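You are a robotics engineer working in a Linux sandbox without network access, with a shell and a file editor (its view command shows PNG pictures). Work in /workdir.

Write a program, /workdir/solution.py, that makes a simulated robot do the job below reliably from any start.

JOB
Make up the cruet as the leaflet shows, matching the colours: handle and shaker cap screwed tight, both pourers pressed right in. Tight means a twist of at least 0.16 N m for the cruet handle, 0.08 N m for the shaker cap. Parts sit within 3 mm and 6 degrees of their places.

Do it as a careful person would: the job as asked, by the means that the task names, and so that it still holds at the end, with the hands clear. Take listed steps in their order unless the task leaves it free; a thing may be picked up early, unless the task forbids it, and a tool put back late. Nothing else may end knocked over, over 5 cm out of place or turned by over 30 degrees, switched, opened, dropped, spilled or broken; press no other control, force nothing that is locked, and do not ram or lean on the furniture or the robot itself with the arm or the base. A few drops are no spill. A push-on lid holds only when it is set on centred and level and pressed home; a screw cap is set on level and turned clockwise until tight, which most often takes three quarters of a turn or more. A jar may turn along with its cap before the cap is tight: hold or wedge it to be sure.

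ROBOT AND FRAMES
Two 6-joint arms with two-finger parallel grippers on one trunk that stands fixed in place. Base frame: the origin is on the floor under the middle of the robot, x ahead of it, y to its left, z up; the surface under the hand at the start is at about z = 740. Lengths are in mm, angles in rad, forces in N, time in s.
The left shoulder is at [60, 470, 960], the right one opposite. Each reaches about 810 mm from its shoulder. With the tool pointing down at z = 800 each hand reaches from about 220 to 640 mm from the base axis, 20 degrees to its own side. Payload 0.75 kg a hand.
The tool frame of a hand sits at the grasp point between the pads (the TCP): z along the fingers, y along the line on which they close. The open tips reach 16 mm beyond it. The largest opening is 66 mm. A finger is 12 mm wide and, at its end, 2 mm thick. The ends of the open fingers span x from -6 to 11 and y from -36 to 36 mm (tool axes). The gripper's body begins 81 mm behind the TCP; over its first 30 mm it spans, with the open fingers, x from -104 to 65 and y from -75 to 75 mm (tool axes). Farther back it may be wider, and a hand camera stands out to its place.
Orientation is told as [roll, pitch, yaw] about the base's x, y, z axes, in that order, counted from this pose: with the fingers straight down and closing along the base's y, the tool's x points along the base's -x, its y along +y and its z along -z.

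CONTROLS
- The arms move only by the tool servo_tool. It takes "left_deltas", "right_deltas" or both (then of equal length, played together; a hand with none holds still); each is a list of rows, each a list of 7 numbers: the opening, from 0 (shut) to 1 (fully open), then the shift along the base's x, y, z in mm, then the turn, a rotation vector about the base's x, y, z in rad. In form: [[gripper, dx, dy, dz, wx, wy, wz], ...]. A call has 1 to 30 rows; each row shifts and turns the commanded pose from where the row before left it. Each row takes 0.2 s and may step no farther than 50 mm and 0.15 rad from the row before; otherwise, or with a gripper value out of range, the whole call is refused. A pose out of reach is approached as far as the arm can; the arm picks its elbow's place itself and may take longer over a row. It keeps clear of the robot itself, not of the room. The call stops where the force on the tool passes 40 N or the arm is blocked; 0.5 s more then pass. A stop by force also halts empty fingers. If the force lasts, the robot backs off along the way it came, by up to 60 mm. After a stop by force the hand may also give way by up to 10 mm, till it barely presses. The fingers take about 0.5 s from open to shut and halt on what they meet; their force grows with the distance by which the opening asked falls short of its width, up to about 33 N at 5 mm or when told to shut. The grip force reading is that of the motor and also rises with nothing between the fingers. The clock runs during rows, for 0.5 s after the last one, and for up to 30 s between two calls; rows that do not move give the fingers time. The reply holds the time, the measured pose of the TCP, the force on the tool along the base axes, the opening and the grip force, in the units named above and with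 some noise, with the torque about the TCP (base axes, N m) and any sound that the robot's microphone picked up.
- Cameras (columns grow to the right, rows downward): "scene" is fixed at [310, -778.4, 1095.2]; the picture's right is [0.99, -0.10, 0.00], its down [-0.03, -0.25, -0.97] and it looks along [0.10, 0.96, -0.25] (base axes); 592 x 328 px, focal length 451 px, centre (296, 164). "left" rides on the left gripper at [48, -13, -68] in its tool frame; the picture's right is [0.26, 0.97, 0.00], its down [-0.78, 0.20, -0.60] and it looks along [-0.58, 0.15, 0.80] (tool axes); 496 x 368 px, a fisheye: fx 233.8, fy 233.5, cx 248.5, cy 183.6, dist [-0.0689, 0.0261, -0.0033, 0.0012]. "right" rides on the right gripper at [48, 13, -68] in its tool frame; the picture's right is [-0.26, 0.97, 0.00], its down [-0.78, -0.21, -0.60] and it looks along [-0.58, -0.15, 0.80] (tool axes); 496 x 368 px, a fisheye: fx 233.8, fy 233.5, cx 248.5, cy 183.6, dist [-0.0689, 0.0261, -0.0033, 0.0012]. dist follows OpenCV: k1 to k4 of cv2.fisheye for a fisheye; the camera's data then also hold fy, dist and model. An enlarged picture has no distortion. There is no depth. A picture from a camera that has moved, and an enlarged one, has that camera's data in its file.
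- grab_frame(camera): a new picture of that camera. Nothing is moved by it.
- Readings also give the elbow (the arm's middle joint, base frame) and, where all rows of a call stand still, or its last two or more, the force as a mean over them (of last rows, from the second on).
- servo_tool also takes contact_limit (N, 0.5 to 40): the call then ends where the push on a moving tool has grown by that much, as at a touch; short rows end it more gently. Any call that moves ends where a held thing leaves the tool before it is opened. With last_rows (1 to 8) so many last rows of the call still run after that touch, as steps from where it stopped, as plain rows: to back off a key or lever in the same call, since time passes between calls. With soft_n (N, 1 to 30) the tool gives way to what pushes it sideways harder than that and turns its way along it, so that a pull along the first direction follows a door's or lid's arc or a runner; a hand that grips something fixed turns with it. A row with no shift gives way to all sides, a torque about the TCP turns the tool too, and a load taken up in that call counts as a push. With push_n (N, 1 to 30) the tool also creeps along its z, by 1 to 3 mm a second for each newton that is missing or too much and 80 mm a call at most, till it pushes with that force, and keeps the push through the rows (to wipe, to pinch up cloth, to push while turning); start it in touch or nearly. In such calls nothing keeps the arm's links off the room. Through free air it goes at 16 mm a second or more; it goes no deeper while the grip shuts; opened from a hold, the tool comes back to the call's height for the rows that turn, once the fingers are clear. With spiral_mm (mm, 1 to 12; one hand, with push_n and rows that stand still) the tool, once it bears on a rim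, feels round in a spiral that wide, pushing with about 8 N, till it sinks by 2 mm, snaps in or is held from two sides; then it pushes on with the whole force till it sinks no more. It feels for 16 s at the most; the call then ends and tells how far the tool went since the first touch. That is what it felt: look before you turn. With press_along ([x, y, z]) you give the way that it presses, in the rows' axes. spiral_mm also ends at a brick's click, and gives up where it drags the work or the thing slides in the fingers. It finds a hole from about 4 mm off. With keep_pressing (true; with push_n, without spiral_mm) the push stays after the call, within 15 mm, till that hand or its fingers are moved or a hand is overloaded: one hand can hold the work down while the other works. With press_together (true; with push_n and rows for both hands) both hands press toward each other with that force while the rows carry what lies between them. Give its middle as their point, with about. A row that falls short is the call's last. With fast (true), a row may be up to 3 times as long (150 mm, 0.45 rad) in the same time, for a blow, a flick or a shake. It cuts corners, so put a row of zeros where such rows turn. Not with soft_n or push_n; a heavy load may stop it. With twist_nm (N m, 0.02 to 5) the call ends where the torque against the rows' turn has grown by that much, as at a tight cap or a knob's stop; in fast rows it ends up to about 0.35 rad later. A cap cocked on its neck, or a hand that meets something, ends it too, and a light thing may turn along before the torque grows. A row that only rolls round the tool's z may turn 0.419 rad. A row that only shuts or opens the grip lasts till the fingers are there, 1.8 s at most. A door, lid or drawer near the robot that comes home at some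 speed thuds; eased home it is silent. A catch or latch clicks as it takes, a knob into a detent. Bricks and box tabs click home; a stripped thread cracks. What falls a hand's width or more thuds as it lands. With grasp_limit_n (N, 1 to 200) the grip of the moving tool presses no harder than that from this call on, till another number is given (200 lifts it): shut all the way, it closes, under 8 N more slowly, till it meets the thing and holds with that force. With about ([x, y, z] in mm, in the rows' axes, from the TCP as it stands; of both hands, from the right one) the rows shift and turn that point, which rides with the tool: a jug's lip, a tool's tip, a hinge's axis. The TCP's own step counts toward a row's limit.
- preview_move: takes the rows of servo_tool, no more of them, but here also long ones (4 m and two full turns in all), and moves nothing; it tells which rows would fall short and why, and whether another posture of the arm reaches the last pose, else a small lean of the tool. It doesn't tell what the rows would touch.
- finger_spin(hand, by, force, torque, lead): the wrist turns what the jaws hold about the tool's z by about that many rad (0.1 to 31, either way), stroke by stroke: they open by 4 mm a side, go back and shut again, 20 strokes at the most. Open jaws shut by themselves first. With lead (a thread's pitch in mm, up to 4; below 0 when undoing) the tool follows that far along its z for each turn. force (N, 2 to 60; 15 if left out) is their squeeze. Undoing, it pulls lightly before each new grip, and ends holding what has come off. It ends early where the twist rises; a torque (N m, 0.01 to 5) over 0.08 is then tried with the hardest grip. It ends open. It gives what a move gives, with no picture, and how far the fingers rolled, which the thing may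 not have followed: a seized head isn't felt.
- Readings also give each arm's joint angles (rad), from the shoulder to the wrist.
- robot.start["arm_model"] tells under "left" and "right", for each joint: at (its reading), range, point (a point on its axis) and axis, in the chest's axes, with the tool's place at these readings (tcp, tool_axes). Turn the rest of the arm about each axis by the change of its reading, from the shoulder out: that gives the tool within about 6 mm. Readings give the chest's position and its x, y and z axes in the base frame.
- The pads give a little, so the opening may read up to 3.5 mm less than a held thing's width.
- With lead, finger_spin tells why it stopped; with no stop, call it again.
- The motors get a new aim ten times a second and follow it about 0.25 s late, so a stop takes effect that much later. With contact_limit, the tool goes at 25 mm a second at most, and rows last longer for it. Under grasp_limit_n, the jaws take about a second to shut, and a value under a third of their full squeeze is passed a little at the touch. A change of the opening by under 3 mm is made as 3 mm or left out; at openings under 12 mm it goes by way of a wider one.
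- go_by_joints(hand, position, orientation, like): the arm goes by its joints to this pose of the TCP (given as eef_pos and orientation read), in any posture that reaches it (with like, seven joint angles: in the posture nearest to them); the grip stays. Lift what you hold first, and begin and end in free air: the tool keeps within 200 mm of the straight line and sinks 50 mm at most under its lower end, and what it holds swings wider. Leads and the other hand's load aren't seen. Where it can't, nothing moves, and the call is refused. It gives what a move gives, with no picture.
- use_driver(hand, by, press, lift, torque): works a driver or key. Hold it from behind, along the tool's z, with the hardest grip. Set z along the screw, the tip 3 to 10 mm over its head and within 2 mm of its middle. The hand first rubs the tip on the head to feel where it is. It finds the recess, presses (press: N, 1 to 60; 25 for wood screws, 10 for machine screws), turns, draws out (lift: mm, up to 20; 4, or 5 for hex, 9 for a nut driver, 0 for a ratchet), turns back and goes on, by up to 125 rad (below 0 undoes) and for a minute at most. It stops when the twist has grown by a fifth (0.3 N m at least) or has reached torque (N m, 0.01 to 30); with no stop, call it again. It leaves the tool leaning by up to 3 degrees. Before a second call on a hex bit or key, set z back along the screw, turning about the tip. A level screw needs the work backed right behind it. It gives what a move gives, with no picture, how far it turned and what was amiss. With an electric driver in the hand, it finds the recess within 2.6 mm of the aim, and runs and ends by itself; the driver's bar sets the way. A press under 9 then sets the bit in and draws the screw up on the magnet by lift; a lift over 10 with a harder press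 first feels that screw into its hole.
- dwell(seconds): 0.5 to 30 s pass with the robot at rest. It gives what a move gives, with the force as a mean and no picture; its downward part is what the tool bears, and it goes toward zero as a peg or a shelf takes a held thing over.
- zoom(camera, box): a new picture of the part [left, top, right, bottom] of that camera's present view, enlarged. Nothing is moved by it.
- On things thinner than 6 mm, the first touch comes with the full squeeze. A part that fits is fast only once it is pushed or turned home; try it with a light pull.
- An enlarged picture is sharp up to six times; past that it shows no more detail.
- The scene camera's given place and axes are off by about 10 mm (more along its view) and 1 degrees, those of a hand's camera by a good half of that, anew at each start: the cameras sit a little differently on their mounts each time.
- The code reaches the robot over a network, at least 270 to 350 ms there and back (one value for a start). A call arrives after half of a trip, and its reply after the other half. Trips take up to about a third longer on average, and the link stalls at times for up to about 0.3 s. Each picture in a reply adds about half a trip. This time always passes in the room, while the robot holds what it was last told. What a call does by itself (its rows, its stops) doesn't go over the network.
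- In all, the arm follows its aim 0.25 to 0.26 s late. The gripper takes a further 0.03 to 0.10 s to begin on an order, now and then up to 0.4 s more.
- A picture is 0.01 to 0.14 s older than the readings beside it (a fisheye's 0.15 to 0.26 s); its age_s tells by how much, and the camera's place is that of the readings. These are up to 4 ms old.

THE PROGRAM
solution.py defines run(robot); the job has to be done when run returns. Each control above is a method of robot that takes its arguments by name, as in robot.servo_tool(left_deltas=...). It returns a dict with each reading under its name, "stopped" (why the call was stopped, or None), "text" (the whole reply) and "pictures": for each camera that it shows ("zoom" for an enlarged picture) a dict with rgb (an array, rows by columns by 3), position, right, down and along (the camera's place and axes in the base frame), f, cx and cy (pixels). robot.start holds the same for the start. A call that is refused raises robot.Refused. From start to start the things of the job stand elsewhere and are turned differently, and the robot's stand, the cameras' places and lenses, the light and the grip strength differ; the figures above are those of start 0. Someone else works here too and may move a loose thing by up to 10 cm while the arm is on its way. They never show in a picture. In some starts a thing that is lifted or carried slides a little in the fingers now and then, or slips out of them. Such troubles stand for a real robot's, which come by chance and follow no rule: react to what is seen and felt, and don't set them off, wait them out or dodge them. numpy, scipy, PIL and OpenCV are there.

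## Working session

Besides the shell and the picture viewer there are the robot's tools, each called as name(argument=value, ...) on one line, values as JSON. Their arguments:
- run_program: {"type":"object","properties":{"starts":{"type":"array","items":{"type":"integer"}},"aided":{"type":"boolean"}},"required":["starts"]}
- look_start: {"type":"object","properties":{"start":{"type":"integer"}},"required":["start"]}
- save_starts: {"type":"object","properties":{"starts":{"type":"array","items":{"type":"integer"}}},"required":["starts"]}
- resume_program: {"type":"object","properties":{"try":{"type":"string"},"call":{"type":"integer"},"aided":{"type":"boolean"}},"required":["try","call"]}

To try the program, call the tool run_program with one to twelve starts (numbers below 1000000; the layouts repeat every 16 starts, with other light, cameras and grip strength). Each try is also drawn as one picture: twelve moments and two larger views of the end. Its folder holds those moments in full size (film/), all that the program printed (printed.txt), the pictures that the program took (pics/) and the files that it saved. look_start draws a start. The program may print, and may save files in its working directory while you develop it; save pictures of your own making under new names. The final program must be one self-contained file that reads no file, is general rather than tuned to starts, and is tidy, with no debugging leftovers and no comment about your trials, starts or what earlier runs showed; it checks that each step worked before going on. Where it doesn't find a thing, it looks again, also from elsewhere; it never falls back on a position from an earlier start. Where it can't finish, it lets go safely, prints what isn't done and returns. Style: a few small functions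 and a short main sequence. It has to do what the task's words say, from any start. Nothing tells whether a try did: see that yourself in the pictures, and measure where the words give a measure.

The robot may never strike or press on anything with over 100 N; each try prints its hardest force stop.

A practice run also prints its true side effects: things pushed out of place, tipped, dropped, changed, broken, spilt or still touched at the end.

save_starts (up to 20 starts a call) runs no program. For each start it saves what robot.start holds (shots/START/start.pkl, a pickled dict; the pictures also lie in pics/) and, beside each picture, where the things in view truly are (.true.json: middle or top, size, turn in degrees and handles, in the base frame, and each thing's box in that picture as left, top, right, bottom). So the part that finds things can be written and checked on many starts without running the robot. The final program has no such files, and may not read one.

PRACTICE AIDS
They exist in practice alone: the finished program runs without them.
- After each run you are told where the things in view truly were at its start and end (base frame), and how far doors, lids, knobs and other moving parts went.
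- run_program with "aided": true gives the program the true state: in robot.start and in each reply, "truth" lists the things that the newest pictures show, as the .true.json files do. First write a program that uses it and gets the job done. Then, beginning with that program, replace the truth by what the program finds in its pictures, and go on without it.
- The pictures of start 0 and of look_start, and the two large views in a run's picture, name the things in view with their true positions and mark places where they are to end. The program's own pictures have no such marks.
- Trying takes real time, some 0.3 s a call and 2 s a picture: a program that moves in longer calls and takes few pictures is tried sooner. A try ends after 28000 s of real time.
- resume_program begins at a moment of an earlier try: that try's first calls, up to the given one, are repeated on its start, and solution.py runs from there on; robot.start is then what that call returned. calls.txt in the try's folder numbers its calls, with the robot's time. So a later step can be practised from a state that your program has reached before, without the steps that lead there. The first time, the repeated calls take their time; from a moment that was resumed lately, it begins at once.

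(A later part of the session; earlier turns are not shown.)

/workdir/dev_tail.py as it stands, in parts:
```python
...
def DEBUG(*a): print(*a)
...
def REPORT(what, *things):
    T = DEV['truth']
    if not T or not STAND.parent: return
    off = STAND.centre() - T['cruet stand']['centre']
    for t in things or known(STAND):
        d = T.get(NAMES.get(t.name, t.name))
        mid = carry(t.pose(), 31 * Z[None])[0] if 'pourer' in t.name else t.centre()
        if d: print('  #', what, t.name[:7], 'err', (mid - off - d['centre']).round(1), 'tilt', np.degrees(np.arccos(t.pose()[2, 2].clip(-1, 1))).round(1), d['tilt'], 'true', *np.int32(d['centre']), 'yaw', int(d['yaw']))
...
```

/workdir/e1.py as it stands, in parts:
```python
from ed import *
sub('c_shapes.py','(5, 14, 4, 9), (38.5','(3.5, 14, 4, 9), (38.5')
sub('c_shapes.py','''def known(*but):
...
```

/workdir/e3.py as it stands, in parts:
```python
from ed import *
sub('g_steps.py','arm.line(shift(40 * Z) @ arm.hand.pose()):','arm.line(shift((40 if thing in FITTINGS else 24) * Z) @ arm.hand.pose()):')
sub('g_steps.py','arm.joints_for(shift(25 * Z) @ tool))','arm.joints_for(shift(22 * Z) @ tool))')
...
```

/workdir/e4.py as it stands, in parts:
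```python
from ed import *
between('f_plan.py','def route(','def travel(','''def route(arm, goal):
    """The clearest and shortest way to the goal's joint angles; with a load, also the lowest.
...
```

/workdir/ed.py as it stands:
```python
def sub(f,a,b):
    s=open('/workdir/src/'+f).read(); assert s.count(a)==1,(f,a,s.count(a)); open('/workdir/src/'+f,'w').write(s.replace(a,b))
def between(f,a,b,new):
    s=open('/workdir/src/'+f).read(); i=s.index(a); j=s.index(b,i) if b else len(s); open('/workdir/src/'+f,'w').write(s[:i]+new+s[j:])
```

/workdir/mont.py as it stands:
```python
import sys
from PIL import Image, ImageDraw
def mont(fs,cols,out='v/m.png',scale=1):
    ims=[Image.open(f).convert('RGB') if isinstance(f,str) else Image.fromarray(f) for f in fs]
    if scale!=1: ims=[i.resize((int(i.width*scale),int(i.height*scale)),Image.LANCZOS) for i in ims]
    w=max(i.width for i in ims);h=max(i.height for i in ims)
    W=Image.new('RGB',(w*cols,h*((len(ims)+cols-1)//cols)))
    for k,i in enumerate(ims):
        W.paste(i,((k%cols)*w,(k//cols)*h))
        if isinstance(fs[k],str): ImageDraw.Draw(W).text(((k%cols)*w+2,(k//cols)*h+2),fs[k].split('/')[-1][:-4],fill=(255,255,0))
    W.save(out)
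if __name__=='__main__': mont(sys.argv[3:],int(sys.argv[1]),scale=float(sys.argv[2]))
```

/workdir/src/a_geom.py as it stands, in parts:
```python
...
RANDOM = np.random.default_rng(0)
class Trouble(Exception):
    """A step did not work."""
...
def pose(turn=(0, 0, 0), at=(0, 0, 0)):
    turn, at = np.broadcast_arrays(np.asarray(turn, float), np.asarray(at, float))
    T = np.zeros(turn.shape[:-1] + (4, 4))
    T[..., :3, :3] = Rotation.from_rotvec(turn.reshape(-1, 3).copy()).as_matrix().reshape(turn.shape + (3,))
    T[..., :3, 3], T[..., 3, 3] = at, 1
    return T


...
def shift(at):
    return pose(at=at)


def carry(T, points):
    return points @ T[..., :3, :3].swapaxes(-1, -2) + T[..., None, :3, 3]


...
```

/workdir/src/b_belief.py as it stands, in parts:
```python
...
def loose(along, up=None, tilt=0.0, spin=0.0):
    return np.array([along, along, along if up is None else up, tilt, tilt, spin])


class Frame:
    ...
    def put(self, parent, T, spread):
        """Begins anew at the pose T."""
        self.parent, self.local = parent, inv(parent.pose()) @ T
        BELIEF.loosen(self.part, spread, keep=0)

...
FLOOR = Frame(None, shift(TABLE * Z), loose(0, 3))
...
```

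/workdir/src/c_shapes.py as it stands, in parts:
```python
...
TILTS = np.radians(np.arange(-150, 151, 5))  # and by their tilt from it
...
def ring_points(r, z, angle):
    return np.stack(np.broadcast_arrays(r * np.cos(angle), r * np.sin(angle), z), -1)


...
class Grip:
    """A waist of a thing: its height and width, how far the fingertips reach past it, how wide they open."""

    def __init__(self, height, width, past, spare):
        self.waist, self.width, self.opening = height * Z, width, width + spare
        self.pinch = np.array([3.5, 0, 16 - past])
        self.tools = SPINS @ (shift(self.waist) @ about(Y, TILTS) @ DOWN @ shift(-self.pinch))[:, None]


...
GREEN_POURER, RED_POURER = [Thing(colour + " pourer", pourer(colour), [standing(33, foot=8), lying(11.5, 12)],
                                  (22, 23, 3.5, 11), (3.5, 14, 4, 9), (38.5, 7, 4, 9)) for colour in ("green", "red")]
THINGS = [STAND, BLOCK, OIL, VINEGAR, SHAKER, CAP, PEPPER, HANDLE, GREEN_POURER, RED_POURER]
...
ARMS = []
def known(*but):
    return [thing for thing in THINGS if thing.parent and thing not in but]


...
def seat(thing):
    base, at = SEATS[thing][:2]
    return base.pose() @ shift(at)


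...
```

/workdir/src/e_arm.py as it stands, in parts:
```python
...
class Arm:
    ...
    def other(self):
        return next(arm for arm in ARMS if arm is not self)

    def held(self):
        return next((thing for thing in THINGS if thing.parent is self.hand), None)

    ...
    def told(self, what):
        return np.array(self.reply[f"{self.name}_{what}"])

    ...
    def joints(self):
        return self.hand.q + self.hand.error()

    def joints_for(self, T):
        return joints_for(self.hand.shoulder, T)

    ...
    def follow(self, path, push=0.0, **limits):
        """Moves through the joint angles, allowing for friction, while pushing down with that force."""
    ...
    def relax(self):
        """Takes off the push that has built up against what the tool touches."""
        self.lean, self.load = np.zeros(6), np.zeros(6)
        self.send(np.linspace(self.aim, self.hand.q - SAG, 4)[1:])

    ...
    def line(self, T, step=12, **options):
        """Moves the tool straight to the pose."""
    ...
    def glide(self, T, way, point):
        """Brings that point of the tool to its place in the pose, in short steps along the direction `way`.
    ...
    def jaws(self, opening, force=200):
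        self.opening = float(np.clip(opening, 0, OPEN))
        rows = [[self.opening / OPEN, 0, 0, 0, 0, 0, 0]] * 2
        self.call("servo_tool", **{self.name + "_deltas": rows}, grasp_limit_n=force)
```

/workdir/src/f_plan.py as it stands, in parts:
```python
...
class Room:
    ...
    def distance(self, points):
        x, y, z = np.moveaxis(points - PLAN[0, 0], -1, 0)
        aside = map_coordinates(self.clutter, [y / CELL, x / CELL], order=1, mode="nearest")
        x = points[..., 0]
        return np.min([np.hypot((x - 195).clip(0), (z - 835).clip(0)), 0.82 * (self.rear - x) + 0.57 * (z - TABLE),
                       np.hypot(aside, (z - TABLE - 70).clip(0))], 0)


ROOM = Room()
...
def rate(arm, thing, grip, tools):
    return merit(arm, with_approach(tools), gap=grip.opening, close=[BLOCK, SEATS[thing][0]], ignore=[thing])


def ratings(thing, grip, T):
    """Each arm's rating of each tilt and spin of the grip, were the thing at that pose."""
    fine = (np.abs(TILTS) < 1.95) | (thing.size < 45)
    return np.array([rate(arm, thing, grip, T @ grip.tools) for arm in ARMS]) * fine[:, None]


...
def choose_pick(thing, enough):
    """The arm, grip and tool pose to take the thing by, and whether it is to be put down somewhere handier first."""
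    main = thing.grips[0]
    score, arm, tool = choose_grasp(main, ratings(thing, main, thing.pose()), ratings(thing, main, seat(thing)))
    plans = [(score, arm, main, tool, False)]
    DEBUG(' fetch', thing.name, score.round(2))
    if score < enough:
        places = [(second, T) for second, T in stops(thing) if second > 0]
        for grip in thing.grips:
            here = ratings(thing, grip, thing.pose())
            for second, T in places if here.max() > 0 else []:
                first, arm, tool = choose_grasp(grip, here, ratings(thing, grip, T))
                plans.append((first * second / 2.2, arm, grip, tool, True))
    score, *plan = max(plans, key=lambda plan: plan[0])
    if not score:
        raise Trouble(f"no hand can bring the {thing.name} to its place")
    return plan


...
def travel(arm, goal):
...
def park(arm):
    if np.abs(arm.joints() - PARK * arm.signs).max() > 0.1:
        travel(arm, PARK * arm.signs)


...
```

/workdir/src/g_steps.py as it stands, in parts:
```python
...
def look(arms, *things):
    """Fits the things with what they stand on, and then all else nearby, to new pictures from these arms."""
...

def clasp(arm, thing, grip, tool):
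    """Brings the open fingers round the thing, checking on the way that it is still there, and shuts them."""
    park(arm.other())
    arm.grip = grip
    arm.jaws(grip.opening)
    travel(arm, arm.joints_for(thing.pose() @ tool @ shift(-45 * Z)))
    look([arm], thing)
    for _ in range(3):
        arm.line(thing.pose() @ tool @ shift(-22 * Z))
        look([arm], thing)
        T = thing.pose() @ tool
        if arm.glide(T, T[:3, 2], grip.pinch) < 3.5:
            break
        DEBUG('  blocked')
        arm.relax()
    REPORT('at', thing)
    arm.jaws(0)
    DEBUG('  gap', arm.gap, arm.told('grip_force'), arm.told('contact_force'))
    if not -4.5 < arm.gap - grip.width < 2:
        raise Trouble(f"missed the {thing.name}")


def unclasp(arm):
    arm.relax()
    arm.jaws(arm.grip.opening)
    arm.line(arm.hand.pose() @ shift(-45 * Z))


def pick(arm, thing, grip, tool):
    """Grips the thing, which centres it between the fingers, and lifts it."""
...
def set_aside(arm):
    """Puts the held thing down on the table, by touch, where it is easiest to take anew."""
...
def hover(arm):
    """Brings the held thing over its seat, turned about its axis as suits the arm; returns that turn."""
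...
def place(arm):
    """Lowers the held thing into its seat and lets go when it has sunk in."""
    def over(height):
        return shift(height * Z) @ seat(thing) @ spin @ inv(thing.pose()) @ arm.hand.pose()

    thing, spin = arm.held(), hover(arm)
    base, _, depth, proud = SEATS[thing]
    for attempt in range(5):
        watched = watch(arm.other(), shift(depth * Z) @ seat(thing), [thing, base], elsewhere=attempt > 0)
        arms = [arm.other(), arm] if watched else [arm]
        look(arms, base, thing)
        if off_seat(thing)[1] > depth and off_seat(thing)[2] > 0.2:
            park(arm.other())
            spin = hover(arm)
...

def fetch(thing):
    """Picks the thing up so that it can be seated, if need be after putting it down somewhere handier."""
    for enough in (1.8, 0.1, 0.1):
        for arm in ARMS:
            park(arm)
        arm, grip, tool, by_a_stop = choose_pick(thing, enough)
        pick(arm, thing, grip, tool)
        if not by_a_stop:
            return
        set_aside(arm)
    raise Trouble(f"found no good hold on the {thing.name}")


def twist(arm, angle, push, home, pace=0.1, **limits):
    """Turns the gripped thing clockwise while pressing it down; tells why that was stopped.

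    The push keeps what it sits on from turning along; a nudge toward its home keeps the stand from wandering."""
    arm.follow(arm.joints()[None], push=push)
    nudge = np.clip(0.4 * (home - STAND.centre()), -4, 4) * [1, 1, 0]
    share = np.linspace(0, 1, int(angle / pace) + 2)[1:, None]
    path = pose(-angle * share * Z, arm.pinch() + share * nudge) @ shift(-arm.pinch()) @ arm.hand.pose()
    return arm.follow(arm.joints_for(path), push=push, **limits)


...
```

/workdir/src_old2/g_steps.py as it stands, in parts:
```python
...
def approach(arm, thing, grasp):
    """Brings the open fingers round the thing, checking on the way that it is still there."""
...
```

View /workdir/v/m.png

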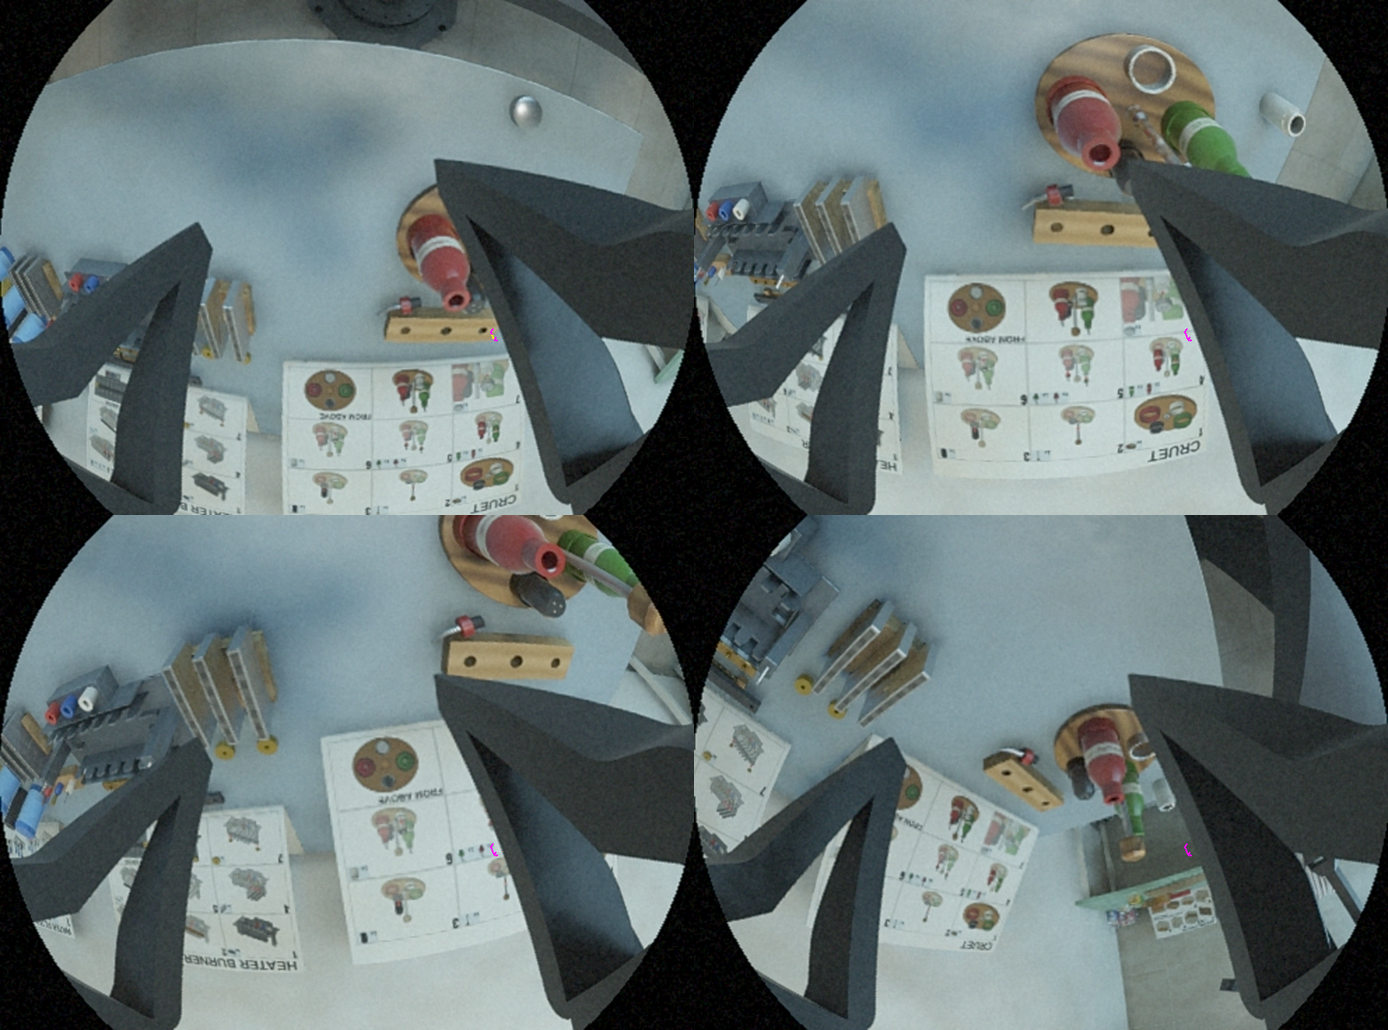

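```bash
cd /workdir; grep -v "  route" runs/039_start87/log.txt | grep -A150 "MARK done green" | grep -v -E "stock|still"| cut -c1-190 | sed -E 's/vinegar\*[38] [-0-9./]+ //g; s/stand(\*3)? [-0-9./]+ //g'
```

```text
MARK done green pourer call 636 t 1190.1
 fetch red pourer 2.26
 pick red pourer right 23 tilt -90.0
  look 642 redpou 0.67
  look 644 redpou 0.70
  # at red pou err [1.3 0.  0.1] tilt 87.4 90 true 560 -154 751 yaw 82
  gap 21.3 32.6 [-2.6 -2.5  2.1]
  off centre 0.7
  look 653 redpou 0.82
  # lifted red pou err [0.4 0.7 0.4] tilt 86.7 90 true 559 -154 791 yaw 80
  spin 1.0
  look 664 vinegar 0.69/0.71 redpou 0.64/0.61 redpou*3 0.62/0.54 redpou*8 0.62/0.57
  look 668 vinegar 0.70/0.70 redpou 0.67/0.58 redpou*3 0.68/0.61 redpou*8 0.69/0.59
  # over red pou err [-0.2 -1.1  1.3] tilt 0.3 1 true 376 -21 904 yaw -105
  look 677 vinegar 0.60/0.71 redpou 0.71/0.55 redpou*3 0.69/0.64 redpou*8 0.69/0.60
  down [ 0.9 14.1  2.6] [-3.6 -2.7 11.3]
  # down red pou err [ 0.3 -0.6  1.8] tilt 1.5 3 true 372 -20 890 yaw -104
  look 684 vinegar 0.69/0.76 redpou 0.74/0.58 redpou*3 0.72/0.57 redpou*8 0.77/0.60
  look 688 vinegar 0.67/0.80 redpou 0.68/0.53 redpou*3 0.67/0.57 redpou*8 0.67/0.64
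  # over red pou err [ 0.4 -0.1  0.4] tilt 0.9 1 true 372 -22 901 yaw -105
  look 698 vinegar 0.76/0.74 redpou 0.66/0.61 redpou*3 0.68/0.57 redpou*8 0.65/0.57
  down [ 2.9 15.2  2.9] [-4.3 -3.2  9.3]
  # down red pou err [ 0.6 -0.4  1.1] tilt 2.5 4 true 371 -20 891 yaw -104
  look 704 vinegar 0.63/0.78 redpou 0.54/0.56 redpou*3 0.57/0.60 redpou*8 0.59/0.54
  look 708 vinegar 0.74/0.73 redpou 0.58/0.60 redpou*3 0.57/0.58 redpou*8 0.58/0.58
  # over red pou err [ 0.2 -0.6  1.4] tilt 0.2 1 true 372 -21 900 yaw -105
  look 716 vinegar 0.71/0.79 redpou 0.58/0.60 redpou*3 0.59/0.60 redpou*8 0.58/0.30
  down [ 2.4 15.   1.9] [-2.7 -4.2  8.9]
  # down red pou err [ 0.1 -1.   1.2] tilt 1.9 3 true 371 -20 891 yaw -104
  look 722 vinegar 0.71/0.76 redpou 0.72/0.63 redpou*3 0.73/0.56 redpou*8 0.74/0.59
  look 726 vinegar 0.70/0.75 redpou 0.69/0.59 redpou*3 0.71/0.59 redpou*8 0.77/0.54
  # over red pou err [0.1 0.  0.3] tilt 0.6 2 true 370 -22 903 yaw -105
  look 735 vinegar 0.80/0.73 redpou 0.79/0.65
  down [ 1.5 14.1  2.4] [-3.8 -5.  11.2]
  # down red pou err [-0.1 -0.6  1.1] tilt 2.0 3 true 373 -20 890 yaw -104
  look 741 vinegar 0.73/0.77 redpou 0.59/0.59 redpou*3 0.56/0.59 redpou*8 0.60/0.58
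  look 745 vinegar 0.75/0.75 redpou 0.59/0.59 redpou*3 0.59/0.53 redpou*8 0.61/0.56
  # over red pou err [ 0.1 -0.5  1.4] tilt 1.1 1 true 369 -21 900 yaw -104
  look 754 vinegar 0.69/0.81 redpou 0.64/0.62 redpou*3 0.62/0.59 redpou*8 0.65/0.48
  down [ 1.9 14.7  1. ] [-4.3 -2.9  8.7]
  # down red pou err [ 0.4 -0.7  1. ] tilt 0.8 2 true 371 -19 891 yaw -104
Trouble: the red pourer doesn't go down
MARK trouble call 756 t 1425.1
  spin 0.94
  look 785 vinegar 0.74/0.78 redpou 0.62/0.54 redpou*3 0.64/0.58 redpou*8 0.64/0.61
  look 789 vinegar 0.75/0.79 redpou 0.58/0.64 redpou*3 0.59/0.64 redpou*8 0.59/0.64
  # over red pou err [-0.1 -1.4  1.1] tilt 0.8 2 true 373 -21 907 yaw -104
  look 798 vinegar 0.65/0.84 redpou 0.55/0.56 redpou*3 0.50/0.59 redpou*8 0.56/0.58
  down [ 2.9 14.9  2.9] [-3.9 -4.2 10.9]
  # down red pou err [ 0.2 -0.9  1.3] tilt 2.3 4 true 371 -19 891 yaw -103
  look 805 vinegar 0.71/0.78 redpou 0.76/0.55 redpou*3 0.70/0.56 redpou*8 0.74/0.62
  look 809 vinegar 0.71/0.76 redpou 0.73/0.59 redpou*3 0.71/0.61 redpou*8 0.73/0.58
  # over red pou err [ 0.  -0.8  0.8] tilt 0.7 2 true 370 -21 902 yaw -103
  look 818 vinegar 0.76/0.83 redpou 0.69/0.61 redpou*3 0.67/0.63 redpou*8 0.72/0.63
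  down [ 1.6 14.8  1.6] [-3.  -3.7  8.2]
  # down red pou err [ 0.2 -0.2  0.8] tilt 1.2 2 true 372 -20 891 yaw -103
  look 824 vinegar 0.69/0.76 redpou 0.58/0.65 redpou*3 0.55/0.65 redpou*8 0.58/0.64
  look 828 vinegar 0.71/0.75 redpou 0.52/0.63 redpou*3 0.53/0.63 redpou*8 0.54/0.64
  # over red pou err [-0.3 -0.9  1.4] tilt 0.4 2 true 371 -22 902 yaw -103
  look 836 vinegar 0.69/0.83 redpou 0.54/0.61 redpou*3 0.57/0.61 redpou*8 0.57/0.59
  down [ 2.6 14.9  1.6] [-3.8 -3.9  9.5]
  # down red pou err [-0.4 -0.9  1.2] tilt 1.5 3 true 371 -19 891 yaw -103
  look 843 vinegar 0.71/0.79 redpou 0.73/0.58 redpou*3 0.74/0.61 redpou*8 0.76/0.64
  look 847 vinegar 0.65/0.74 redpou 0.73/0.63 redpou*3 0.72/0.61 redpou*8 0.73/0.58
  # over red pou err [0.5 0.1 0.7] tilt 0.9 1 true 372 -22 901 yaw -104
  look 856 vinegar 0.74/0.77 redpou 0.71/0.61 redpou*3 0.74/0.65 redpou*8 0.73/0.69
  down [ 3.8 15.2  1.8] [-4.7 -3.2  9. ]
  # down red pou err [-0.4 -0.   1.1] tilt 1.5 2 true 371 -19 891 yaw -103
  look 862 vinegar 0.74/0.76 redpou 0.57/0.58 redpou*3 0.61/0.63 redpou*8 0.63/0.62
  look 866 vinegar 0.72/0.74 redpou 0.59/0.63 redpou*3 0.60/0.61 redpou*8 0.62/0.63
  # over red pou err [ 0.2 -0.8  1. ] tilt 0.4 0 true 372 -22 904 yaw -103
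  look 876 vinegar 0.73/0.81 redpou 0.54/0.66 redpou*3 0.54/0.60 redpou*8 0.54/0.61
  down [ 3.1 15.4  1.8] [-3.9  0.   8.8]
  # down red pou err [-0.7 -1.3  1.4] tilt 1.7 2 true 371 -19 891 yaw -102
Trouble: the red pourer doesn't go down
MARK trouble call 878 t 1670.6
 set aside red pourer 3.33
  look 915 redpou 0.55 redpou*3 0.60 redpou*8 0.63
  # aside red pou err [-1.  -0.8  0.4] tilt 89.7 90 true 329 -174 751 yaw 30
 fetch red pourer 2.83
 pick red pourer right 23 tilt -35.0
  look 920 redpou 0.68
  look 922 redpou 0.65
  # at red pou err [-2.1 -0.   0.5] tilt 89.5 90 true 329 -174 751 yaw 30
  gap 21.7 32.5 [-1.4 -2.1  3.3]
  off centre 0.3
  look 931 redpou 0.77
  # lifted red pou err [-1.  -0.2  1.1] tilt 88.7 90 true 330 -173 793 yaw 31
  spin 1.0
  look 940 vinegar 0.74/0.71 redpou 0.49/0.58 redpou*3 0.47/0.55 redpou*8 0.49/0.52
  look 944 vinegar 0.69/0.58 redpou 0.45/0.46 redpou*3 0.45/0.44 redpou*8 0.65/0.51
  # over red pou err [-0.3 -1.2  1.7] tilt 4.2 2 true 371 -22 903 yaw -105
  look 952 vinegar 0.58/0.64 redpou 0.64/0.46 redpou*3 0.68/0.45 redpou*8 0.68/0.47
  down [ 2.  15.8  2.8] [-0.1 -1.  10.2]
  # down red pou err [-0.7 -0.1  1. ] tilt 2.6 4 true 371 -19 892 yaw -107
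  look 958 vinegar 0.64/0.53 redpou 0.67/0.36 redpou*3 0.68/0.26 redpou*8 0.70/0.31
  look 962 vinegar 0.68/0.59 redpou 0.59/0.36 redpou*3 0.67/0.58 redpou*8 0.72/0.27
  # over red pou err [-0.  -0.3  0.8] tilt 4.0 4 true 372 -22 900 yaw -105
  look 972 vinegar 0.79/0.61 redpou 0.61/0.56 redpou*3 0.60/0.56 redpou*8 0.58/0.54
  down [0.2 7.7 2. ] [ 0.4 -2.5 10.8]
  # down red pou err [-0.1 -0.3  0.8] tilt 1.6 3 true 373 -20 883 yaw -104
MARK down red pourer call 972 t 1890.3
  look 977 vinegar 0.78/0.68 redpou 0.77/0.70
  # released red pou err [-0.3  0.7  0.9] tilt 0.5 3 true 372 -23 882 yaw -104
MARK mounted red pourer call 977 t 1897.3
  stroke right -15.0 260 160
  look 984 vinegar 0.74 redpou 0.73
  look 986 vinegar 0.72 redpou 0.80
  # at red pou err [-0.2  0.2  0.8] tilt 1.3 3 true 372 -23 882 yaw -104
  gap 21.7 33.0 [-2.  -2.6 -0.5]
   push 12 [ 1.3 -4.6 23.7] [-2.8 -0.8  6.2] red p [374 -26 882] y-103 t3
   push 16 [ 1.5 -4.3 23.4] [-0.3  1.8  9.9] red p [374 -26 882] y-103 t3
   push 20 [ 1.4 -3.7 22.9] [ 2.3  5.3 13.9] red p [374 -25 882] y-103 t3
```

```bash
cd /workdir; for s in 83 84 90 85 93; do echo == $s; grep -v "  route" runs/039_start$s/log.txt | grep -B9 "^Trouble" | cut -c1-170; done
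```

```text
== 83
  # done vinegar err [ 0.6 -0.2  0.9] tilt 0.5 0 true 363 -38 807 yaw 173
  off seat vinegar bottle 0.9 -0.1 0.6
MARK done vinegar bottle call 386 t 774.4
 fetch green pourer 1.34
 pick green pourer left 14 tilt -55.0
  look 392 greenp 0.74
  look 394 greenp 0.70
  # at green p err [2.4 2.3 0.4] tilt 87.3 90 true 525 176 751 yaw 95
  gap 17.1 33.3 [-8.3  5.5  4.2]
Trouble: missed the green pourer
== 84
   push 24 [-0.7  0.8 21.4] [ 4.7 -3.6 23.1] green [420  93 876] y87 t1
  pressed 24 [True, False] [ 4.7 -3.6 23.1]
  look 573 stand 0.66 oilbot 0.77 greenp 0.72
  # done green p err [-0.4 -0.4  0.4] tilt 0.4 0 true 421 93 876 yaw 87
  off seat green pourer 0.1 0.1 0.2
MARK done green pourer call 573 t 1131.3
 fetch red pourer 0.0
 pick red pourer right 7 tilt -90.0
  look 578 redpou 0.24 redpou*3 0.25 redpou*8 -
Trouble: the red pourer isn't where it was
== 90
   push 20 [-3.5  1.7 20.8] [ 3.1 -1.6 22.1] green [427 100 876] y-133 t1
  pressed 20 [True, False] [ 3.1 -1.6 22.1]
  look 562 stand 0.64 stand*3 0.65 oilbot 0.81 greenp 0.69
  # done green p err [0.1 0.9 0.4] tilt 0.3 0 true 428 99 876 yaw -133
  off seat green pourer 0.1 -0.1 0.1
MARK done green pourer call 562 t 1071.9
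 fetch red pourer 2.22
 pick red pourer right 23 tilt 70.0
  look 568 redpou 0.00 redpou*3 0.00 redpou*8 0.00
Trouble: the red pourer isn't where it was
== 85
  twisted -12.0 [ 0.6 -0.1 -0.4] [-0.08  0.   -0.28]
  wound [-4.6  5.1  9.7] [-0.18 -0.14  0.37]
  look 218 stand 0.58 stand*3 0.59 handle 0.74
  # done handle err [0.3 0.6 0.9] tilt 0.2 0 true 389 81 839 yaw 17
  off seat handle 0.9 0.4 0.3
MARK done handle call 218 t 483.6
 fetch pepper pot 2.54
 pick pepper pot right 32 tilt -50.0
  look 223 pepper 0.00 pepper*3 0.00 pepper*8 0.00
Trouble: the pepper pot isn't where it was
== 93
MARK done handle call 219 t 486.0
 fetch pepper pot 2.94
 pick pepper pot left 32 tilt 25.0
  look 224 pepper 0.66
  look 226 pepper 0.63 pepper*3 0.63 pepper*8 0.63
  # at pepper  err [ 1.6 -0.9 -0.1] tilt 0.4 0 true 415 -62 769 yaw -10
  gap 30.4 33.1 [-2.6  2.9  2.1]
  off centre 0.0
  look 236 pepper 0.22 pepper*3 0.28 pepper*8 0.39 pepper*3 0.35 pepper*3 0.29 pepper*3 0.15 pepper*3 0.16 pepper*3 0.12 pepper*3 0.19 pepper*3 0.07 pepper*3 0.20 pepper*
Trouble: the pepper pot isn't where it was
```

```bash
cd /workdir; awk '$1>=666 && $1<=740' runs/039_start87/trace.txt | cut -c1-150; grep -h "  down \[" runs/039*/log.txt runs/037*/log.txt | sed -E 's/\[ */[/g' | awk '{gsub(/\[/,"",$2); if ($3>11) print}' | wc -l; for f in runs/039*/log.txt runs/037*/log.txt; do echo -n "$(grep -c '  down \[' $f) "; done
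```

```text
668     glide 12.5 inf [-3.3 -1.2  0.   0.1  5.3 -1. ] [-3.6 -3.3  3.3]
669     glide 8.9 8.3 [ -0.9   0.1   0.    3.1   7.8 -12.9] [-1.8 -1.3  4.1]
670     glide 4.8 5.4 [ -0.3   0.3   0.    2.2   6.7 -13.8] [-2.6 -3.3  4.1]
671     glide 3.1 2.8 [ -0.2   0.4   0.   -0.7   6.6 -11.6] [-1.9 -2.7  3.6]
672     glide 0.7 0.8 [  0.1   0.5   0.   -0.3   7.6 -12.1] [-2.7 -2.2  3.4]
672     glide 16.7 inf [  0.1   0.5   0.   -0.3   7.6 -12.1] [-2.7 -2.2  3.4]
673     glide 14.8 11.1 [ -0.7  -0.8   0.  -10.5   1.4  -9.3] [-2.6 -4.1  5.1]
674     glide 14.8 6.2 [ -1.3  -2.2   0.  -24.5   6.2 -10. ] [-3.3 -3.9  8.2]
675     glide 14.7 1.3 [ -0.9  -2.7   0.  -33.   13.2 -17.9] [-3.6 -2.7 11.3]
688     glide 8.7 inf [ 0.2  0.   0.  12.  -3.4 -0.3] [-4.  -3.8  4.5]
689     glide 7.5 5.8 [-1.5  0.2  0.  13.  -3.1 -1.8] [-3.4 -3.9  3.8]
690     glide 5.4 3.3 [-1.5  0.1  0.  10.8 -3.7  0.3] [-3.7 -2.5  3.9]
691     glide 2.9 1.3 [  0.1  -0.7   0.    5.6  -0.7 -10.3] [-0.8 -2.4  2.2]
692     glide 2.9 -0.7 [ 0.1 -1.   0.   5.2  1.6 -9.2] [-1.8 -1.   3.5]
693     glide 2.1 -2.7 [  0.6  -0.6   0.    4.3   3.5 -10.5] [-1.3  0.7  3.3]
694     glide -0.9 -4.7 [  1.4  -0.3   0.    6.3  -0.7 -12.7] [-3.8 -2.3  4. ]
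694     glide 15.1 inf [  1.4  -0.3   0.    6.3  -0.7 -12.7] [-3.8 -2.3  4. ]
695     glide 15.1 10.1 [  0.7  -0.8   0.  -11.8   3.6 -11.1] [-4.  -2.3  7. ]
696     glide 15.1 5.0 [  0.   -1.5   0.  -23.6   8.5 -13.8] [-4.3 -3.2  9.3]
708     glide 8.4 inf [ 0.1 -0.8  0.   3.4  1.8  0.3] [-3.4 -3.3  4.4]
709     glide 7.2 5.6 [-1.2  0.4  0.   6.6  1.1  0.4] [-3.7 -3.1  3.8]
710     glide 4.4 3.2 [-0.3  0.1  0.   1.8 -1.1 -3.3] [-4.1 -2.2  4.2]
711     glide 3.1 1.2 [-1.4 -0.3  0.   0.3  0.6 -0.4] [-4.1 -3.1  4.2]
712     glide 0.7 -0.8 [-0.5 -0.7  0.   2.1  1.2 -6.1] [-4.2 -2.6  4.3]
712     glide 16.7 inf [-0.5 -0.7  0.   2.1  1.2 -6.1] [-4.2 -2.6  4.3]
713     glide 15.3 11.2 [ -0.1  -1.4   0.  -12.2   5.9 -11.1] [-3.  -3.   6.4]
714     glide 15.2 6.1 [ -0.2  -1.5   0.  -26.9  11.9 -11.5] [-2.7 -4.2  8.9]
726     glide 10.8 inf [ 2.6 -0.6  0.  -9.3 -4.6 -2.5] [-3.8 -1.6  4. ]
727     glide 8.8 7.2 [-0.5  0.   0.  -7.3 -3.8 -0.9] [-4.7 -3.   3.2]
728     glide 5.5 4.2 [-1.   0.4  0.  -3.6 -5.1  0.6] [-3.9 -2.1  3.9]
729     glide 2.8 2.2 [-1.6  0.5  0.  -3.5 -4.5  3.7] [-3.8 -3.4  3.6]
730     glide 0.6 0.2 [-0.3  0.2  0.  -0.5 -2.5 -4.3] [-4.2 -3.4  4.2]
730     glide 16.6 inf [-0.3  0.2  0.  -0.5 -2.5 -4.3] [-4.2 -3.4  4.2]
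731     glide 14.6 11.1 [-1.3 -0.9  0.  -7.9 -0.3 -6.1] [-4.  -3.4  5.5]
732     glide 14.5 6.2 [ -1.4  -1.4   0.  -21.9  10.7  -8.8] [-3.2 -3.8  7.3]
733     glide 14.5 1.4 [ -1.5  -1.8   0.  -35.8  13.3 -11.8] [-3.8 -5.  11.2]
33
9 10 9 10 8 11 8 23 8 8 8 9 8 3 8 3 8 9 9 9 9 12 8 9 
```

```bash
cd /workdir; python3 mont.py 2 0.7 runs/039_start93/look236_0.jpg runs/039_start84/look578_0.jpg runs/039_start83/look394_0.jpg runs/039_start87/look698_0.jpg; grep -v "  route" runs/039_start93/log.txt | grep -A26 "^Trouble" | cut -c1-170 | grep -v still;  grep -v "  route" runs/039_start84/log.txt | grep -A46 "^Trouble" | cut -c1-170 | grep -v still
```

```text
Trouble: the pepper pot isn't where it was
MARK trouble call 236 t 519.6
  STOP 237 stopped in row 1 (left hand): the held thing left the tool; the commanded pose is now the measured one
find pepper pot [0.07, 0.66]
  # stock parts b err [1.  1.  0.1] tilt 0.4 0 true 524 116 751 yaw -91
  # stock oil bot err [-0.4  3.2 -0.3] tilt 0.3 0 true 466 307 793 yaw -8
  # stock vinegar err [ 4.2 -0.2 -0.2] tilt 0.3 0 true 527 -76 793 yaw 149
  # stock salt sh err [-0.7  0.2 -0.1] tilt 0.3 0 true 338 269 767 yaw 41
  # stock shaker  err [-1.4 -0.7  0.5] tilt 0.9 0 true 245 254 747 yaw 109
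  # stock pepper  err [ 3.7 -0.4 -0.4] tilt 0.2 0 true 409 -71 769 yaw -15
  # stock handle err [ 0.1 -0.5  1. ] tilt 0.2 0 true 362 127 839 yaw 0
  # stock green p err [ 0.5  2.9 -0.9] tilt 88.7 90 true 570 269 751 yaw 31
  # stock red pou err [ 2.2  0.6 -0.5] tilt 0.2 0 true 523 56 779 yaw -91
MARK stock call 268 t 593.2
 fetch pepper pot 2.94
 pick pepper pot left 32 tilt 25.0
  look 271 pepper 0.62 pepper*3 0.62 pepper*8 0.60
  look 273 pepper 0.67
Trouble: the red pourer isn't where it was
MARK trouble call 578 t 1178.3
find red pourer [0.15, 0.56, 0.15, 0.2, 0.23]
  # stock parts b err [ 0.3 -1.4  0.5] tilt 0.7 0 true 599 1 751 yaw -91
  # stock oil bot err [-0.4 -0.1  0.8] tilt 0.1 0 true 421 93 807 yaw -150
  # stock vinegar err [-0.4 -1.   0.5] tilt 0.3 0 true 431 -23 807 yaw 92
  # stock salt sh err [-0.9 -0.6 -0. ] tilt 0.2 0 true 314 85 767 yaw -75
  # stock shaker  err [-1.2  0.9  0.1] tilt 0.5 0 true 333 186 747 yaw 107
  # stock pepper  err [-0.6 -0.4 -0.6] tilt 0.3 0 true 477 39 783 yaw 30
  # stock handle err [-0.3  0.1  0.6] tilt 0.1 0 true 426 35 839 yaw -176
  # stock green p err [-0.8 -0.   0.7] tilt 0.2 0 true 421 93 876 yaw 87
  # stock red pou err [ 0.6 -1.8  0.2] tilt 88.9 90 true 622 -95 751 yaw -82
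MARK stock call 610 t 1252.7
 fetch red pourer 0.0
 pick red pourer right 14 tilt -55.0
  look 613 redpou 0.59 redpou*3 0.59 redpou*8 0.61
  look 615 redpou 0.55 redpou*3 0.56 redpou*8 0.56
  # at red pou err [ 1.9 -1.8 -0. ] tilt 88.2 90 true 622 -95 751 yaw -82
  gap 12.1 29.7 [-9.3 -5.2  6.9]
  off centre -2.2
  look 628 redpou 0.57 redpou*3 0.54 redpou*8 0.54
  # lifted red pou err [ 1.1 -1.7  1.2] tilt 84.1 85 true 614 -99 775 yaw -55
 set aside red pourer 3.33
  look 649 redpou 0.65
  # aside red pou err [-3.2  1.1  0.1] tilt 89.9 90 true 360 -215 751 yaw 32
 fetch red pourer 2.83
 pick red pourer right 23 tilt -35.0
  look 655 redpou 0.55 redpou*3 0.61 redpou*8 0.57
  look 657 redpou 0.60 redpou*3 0.64 redpou*8 0.57
  # at red pou err [-3.1  2.1  0.2] tilt 89.9 90 true 360 -215 751 yaw 32
  gap 21.8 30.1 [-2.4 -1.3  1.6]
  off centre -1.2
  look 666 redpou 0.71
  # lifted red pou err [-3.1  0.9  1.3] tilt 88.3 90 true 360 -214 791 yaw 32
  spin 1.0
  look 676 stand 0.62/0.64 stand*3 0.63/0.63 vinegar 0.80/0.71 redpou 0.56/0.63 redpou*3 0.54/0.61 redpou*8 0.54/0.56
```

View /workdir/v/m.png

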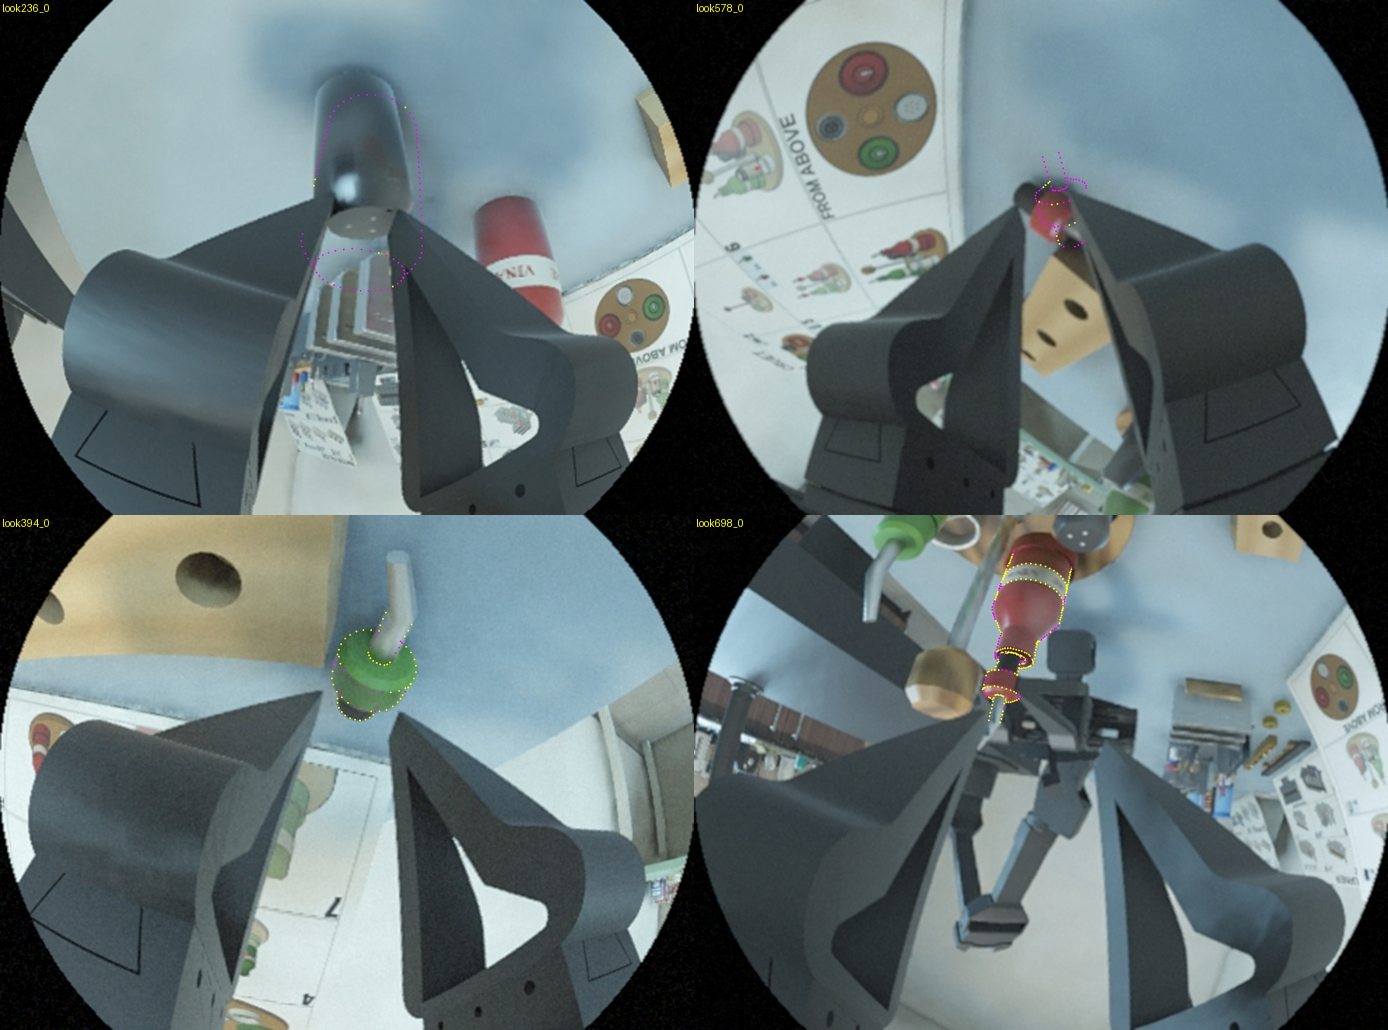

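```bash
cd /workdir; cat > e5.py <<'EOF'
from ed import *
sub('c_shapes.py','''    """A waist of a thing: its height and width, how far the fingertips reach past it, how wide they open."""

    def __init__(self, height, width, past, spare):
        self.waist, self.width, self.opening = height * Z, width, width + spare
''','''    """A waist of a thing: its height and width, how far the fingertips reach past it, how much wider they open,
    and the tilts in degrees at which they stay clear of the rest of it."""

    def __init__(self, height, width, past, spare, least=0, most=110):
        self.waist, self.width, self.opening = height * Z, width, width + spare
        self.fine = np.abs(np.degrees(np.abs(TILTS)) - (least + most) / 2)[:, None] < (most - least) / 2 + 1
''')
sub('c_shapes.py','(22, 23, 3.5, 11), (3.5, 14, 4, 9), (38.5, 7, 4, 9)) for colour in ("green", "red")]','(22, 23, 3.5, 11, 0, 150), (4, 14, 4, 8, 85, 150), (38.5, 7, 4, 9, 55, 100))\n                            for colour in ("green", "red")]')
sub('f_plan.py','''    fine = (np.abs(TILTS) < 1.95) | (thing.size < 45)
    return np.array([rate(arm, thing, grip, T @ grip.tools) for arm in ARMS]) * fine[:, None]
''','''    return np.array([rate(arm, thing, grip, T @ grip.tools) for arm in ARMS]) * grip.fine
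''')
sub('f_plan.py','''    if not score:
        raise Trouble(f"no hand can bring the {thing.name} to its place")
    return plan
''','''    return plan if score else None


def choose_drag(thing):
    """For a lying thing that is hemmed in: the arm, grip and tool pose to set the fingertips astride it,
    and the shift over the table that frees it most."""
    T, main = thing.pose(), thing.grips[0]
    grip = Grip(main.waist[2], 0.65 * main.width, -0.38 * main.width, 0)
    tools = T @ grip.tools
    tools = grip.tools[(tools[..., 2, 2] < -0.8) & (np.abs(tools[..., 2, 1]) < 0.1)]
    ways = ring_points(np.arange(0, 81, 8)[:, None], 0, np.radians(np.arange(0, 360, 10)))
    room = np.min([o.distance(carry(shift(ways) @ T, thing.skin)).min(-1) for o in known(thing) + [ROOM]], 0)
    gain = np.where(np.minimum.accumulate(room) > min(room[0, 0], 3) - 1.5, room.clip(None, 25) - room[0, 0], 0)
    for k in np.argsort(0.05 * norm(ways, axis=2) - gain, axis=None) if abs(T[2, 2]) < 0.5 else []:
        if gain.flat[k] > 3:
            way = ways.reshape(-1, 3)[k]
            runs = shift(np.linspace(0 * way, way, 5))[:, None] @ T @ tools
            scores = np.array([rate(arm, thing, grip, runs).min(0) for arm in ARMS])
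            best = np.unravel_index((scores * (T @ tools)[:, 2, 2]).argmin(), scores.shape)
            if scores[best] > 0.2:
                return ARMS[best[0]], grip, tools[best[1]], way
    raise Trouble(f"no hand can bring the {thing.name} to its place")
''')
between('g_steps.py','def clasp(','def unclasp(','''def approach(arm, thing, grip, tool):
    """Brings the open fingers round the thing, checking on the way that it is still there."""
    park(arm.other())
    arm.grip = grip
    arm.jaws(grip.opening)
    travel(arm, arm.joints_for(thing.pose() @ tool @ shift(-45 * Z)))
    look([arm], thing)
    for _ in range(3):
        arm.line(thing.pose() @ tool @ shift(-22 * Z))
        look([arm], thing)
        T = thing.pose() @ tool
        if arm.glide(T, T[:3, 2], grip.pinch) < 3.5:
            break
        DEBUG('  blocked')
        arm.relax()
    REPORT('at', thing)


def clasp(arm, thing, grip, tool):
    approach(arm, thing, grip, tool)
    arm.jaws(0)
    DEBUG('  gap', arm.gap, arm.told('grip_force'), arm.told('contact_force'))
    if not -4.5 < arm.gap - grip.width < 2:
        raise Trouble(f"missed the {thing.name}")


''')
between('g_steps.py','def fetch(','def twist(','''def drag(thing):
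    """Slides a lying thing out of a tight place under the fingertips."""
    arm, grip, tool, way = choose_drag(thing)
    DEBUG(' drag', thing.name, arm.name, way.round(), (thing.pose() @ tool)[:3, 2].round(2))
    approach(arm, thing, grip, tool)
    arm.follow(arm.joints()[None], push=9)
    DEBUG('  bearing', arm.told('contact_force'))
    arm.line(shift(way) @ arm.hand.pose(), step=4, push=9)
    DEBUG('  dragged', arm.told('contact_force'))
    thing.put(FLOOR, shift(way) @ thing.pose(), loose(3, 0.5, 0.02, 0.1))
    unclasp(arm)
    look([arm], thing)
    REPORT('dragged', thing)


def fetch(thing):
    """Picks the thing up so that it can be seated, if need be after bringing it somewhere handier."""
    for enough in (1.8, 1.5, 0.1, 0.1):
        for arm in ARMS:
            park(arm)
        plan = choose_pick(thing, enough)
        if not plan:
            drag(thing)
            continue
        arm, grip, tool, by_a_stop = plan
        pick(arm, thing, grip, tool)
        if not by_a_stop:
            return
        set_aside(arm)
    raise Trouble(f"found no good hold on the {thing.name}")


''')
sub('g_steps.py','''    """Lowers the held thing into its seat and lets go when it has sunk in."""
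    def over(height):
        return shift(height * Z) @ seat(thing)''','''    """Lowers the held thing into its seat and lets go when it has sunk in; after a miss, aims a little the other way."""
    def over(height):
        return shift(height * Z + nudge) @ seat(thing)''')
sub('g_steps.py','thing, spin = arm.held(), hover(arm)','thing, spin, nudge = arm.held(), hover(arm), np.zeros(3)')
sub('g_steps.py','''            return
        arm.relax()
        arm.line(shift(12 * Z)''','''            return
        miss = (thing.pose() - seat(thing))[:3, 3]
        nudge = (RANDOM.normal(0, 0.15 + 0.15 * attempt, 3) - 0.45 * miss).clip(-1.3, 1.3) * [1, 1, 0]
        arm.relax()
        arm.line(shift(12 * Z)''')
EOF
python3 e5.py; cat t9.py; cat m2.py
```

```text
exec(open('devlib.py').read())
for s in map(int,sys.argv[1:]) if sys.argv[1:] else range(16):
    T=layout(s);DEBUG=lambda *a:None;out=[];t0=time.time()
    b=T.get('slotted block')
    if b: ROOM.clutter=norm((np.abs(PLAN[...,:2]-b['centre'][:2])-[65,58]).clip(0),axis=2)
    def tilt(G): return round(np.degrees(np.arccos(-G[2,2]))*np.sign(-G[2,0]))
    for t in SEATS:
        t1=time.time();arm,g,G,stop=choose_pick(t,1.8)
        o='%s %s%+d'%(t.name[:4],arm.name[0],tilt(G))+(' [stop w%d %ds]'%(g.width,time.time()-t1) if stop else '')
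        t.put(SEATS[t][0],seat(t),loose(0))
        if t in FITTINGS+[CAP]:
            arm,G,a=choose_stroke(t);o+=' (%s%+d %d)'%(arm.name[0],tilt(G),np.degrees(a))
        out.append(o)
    print(s,' | '.join(out),round(time.time()-t0),flush=True)
def main():
    take_stock()
    rng = np.random.default_rng(int(abs(ARMS[0].told('eef_pos').sum() * 1000 + ARMS[1].told('elbow').sum() * 77)))
    for thing in (OIL, VINEGAR):
        arm, grip, tool, _ = choose_pick(thing, 0.1)
        clasp(arm, thing, grip, tool)
        h, moving = rng.uniform(30, 75), rng.random() < 0.6
        arm.line(shift(h * Z) @ arm.hand.pose())
        before = TRUE(thing.name)
        if moving:
            arm.line(shift([0, 20 * arm.side, 0]) @ arm.hand.pose())
            o = 50 / OPEN
            arm.call('servo_tool', **{arm.name + '_deltas': [[0, 0, -16 * arm.side, 0, 0, 0, 0]] + [[o, 0, -16 * arm.side, 0, 0, 0, 0]] * 2 + [[o, 0, 0, 0, 0, 0, 0]] * 6})
            arm.opening = 50; arm.aim = arm.hand.q - SAG
        else:
            arm.jaws(50)
        text = arm.reply['text']
        arm.call('dwell', seconds=2)
        text += arm.reply['text']
        arm.line(shift(45 * Z) @ arm.hand.pose())
        arm.picture()
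        say(before, 'moving' if moving else 'still', 'CRASH' if 'crash' in text else 'ok', TRUE(thing.name))
        park(arm)
def run(robot):
    START(robot)
    GUARD(main)
```

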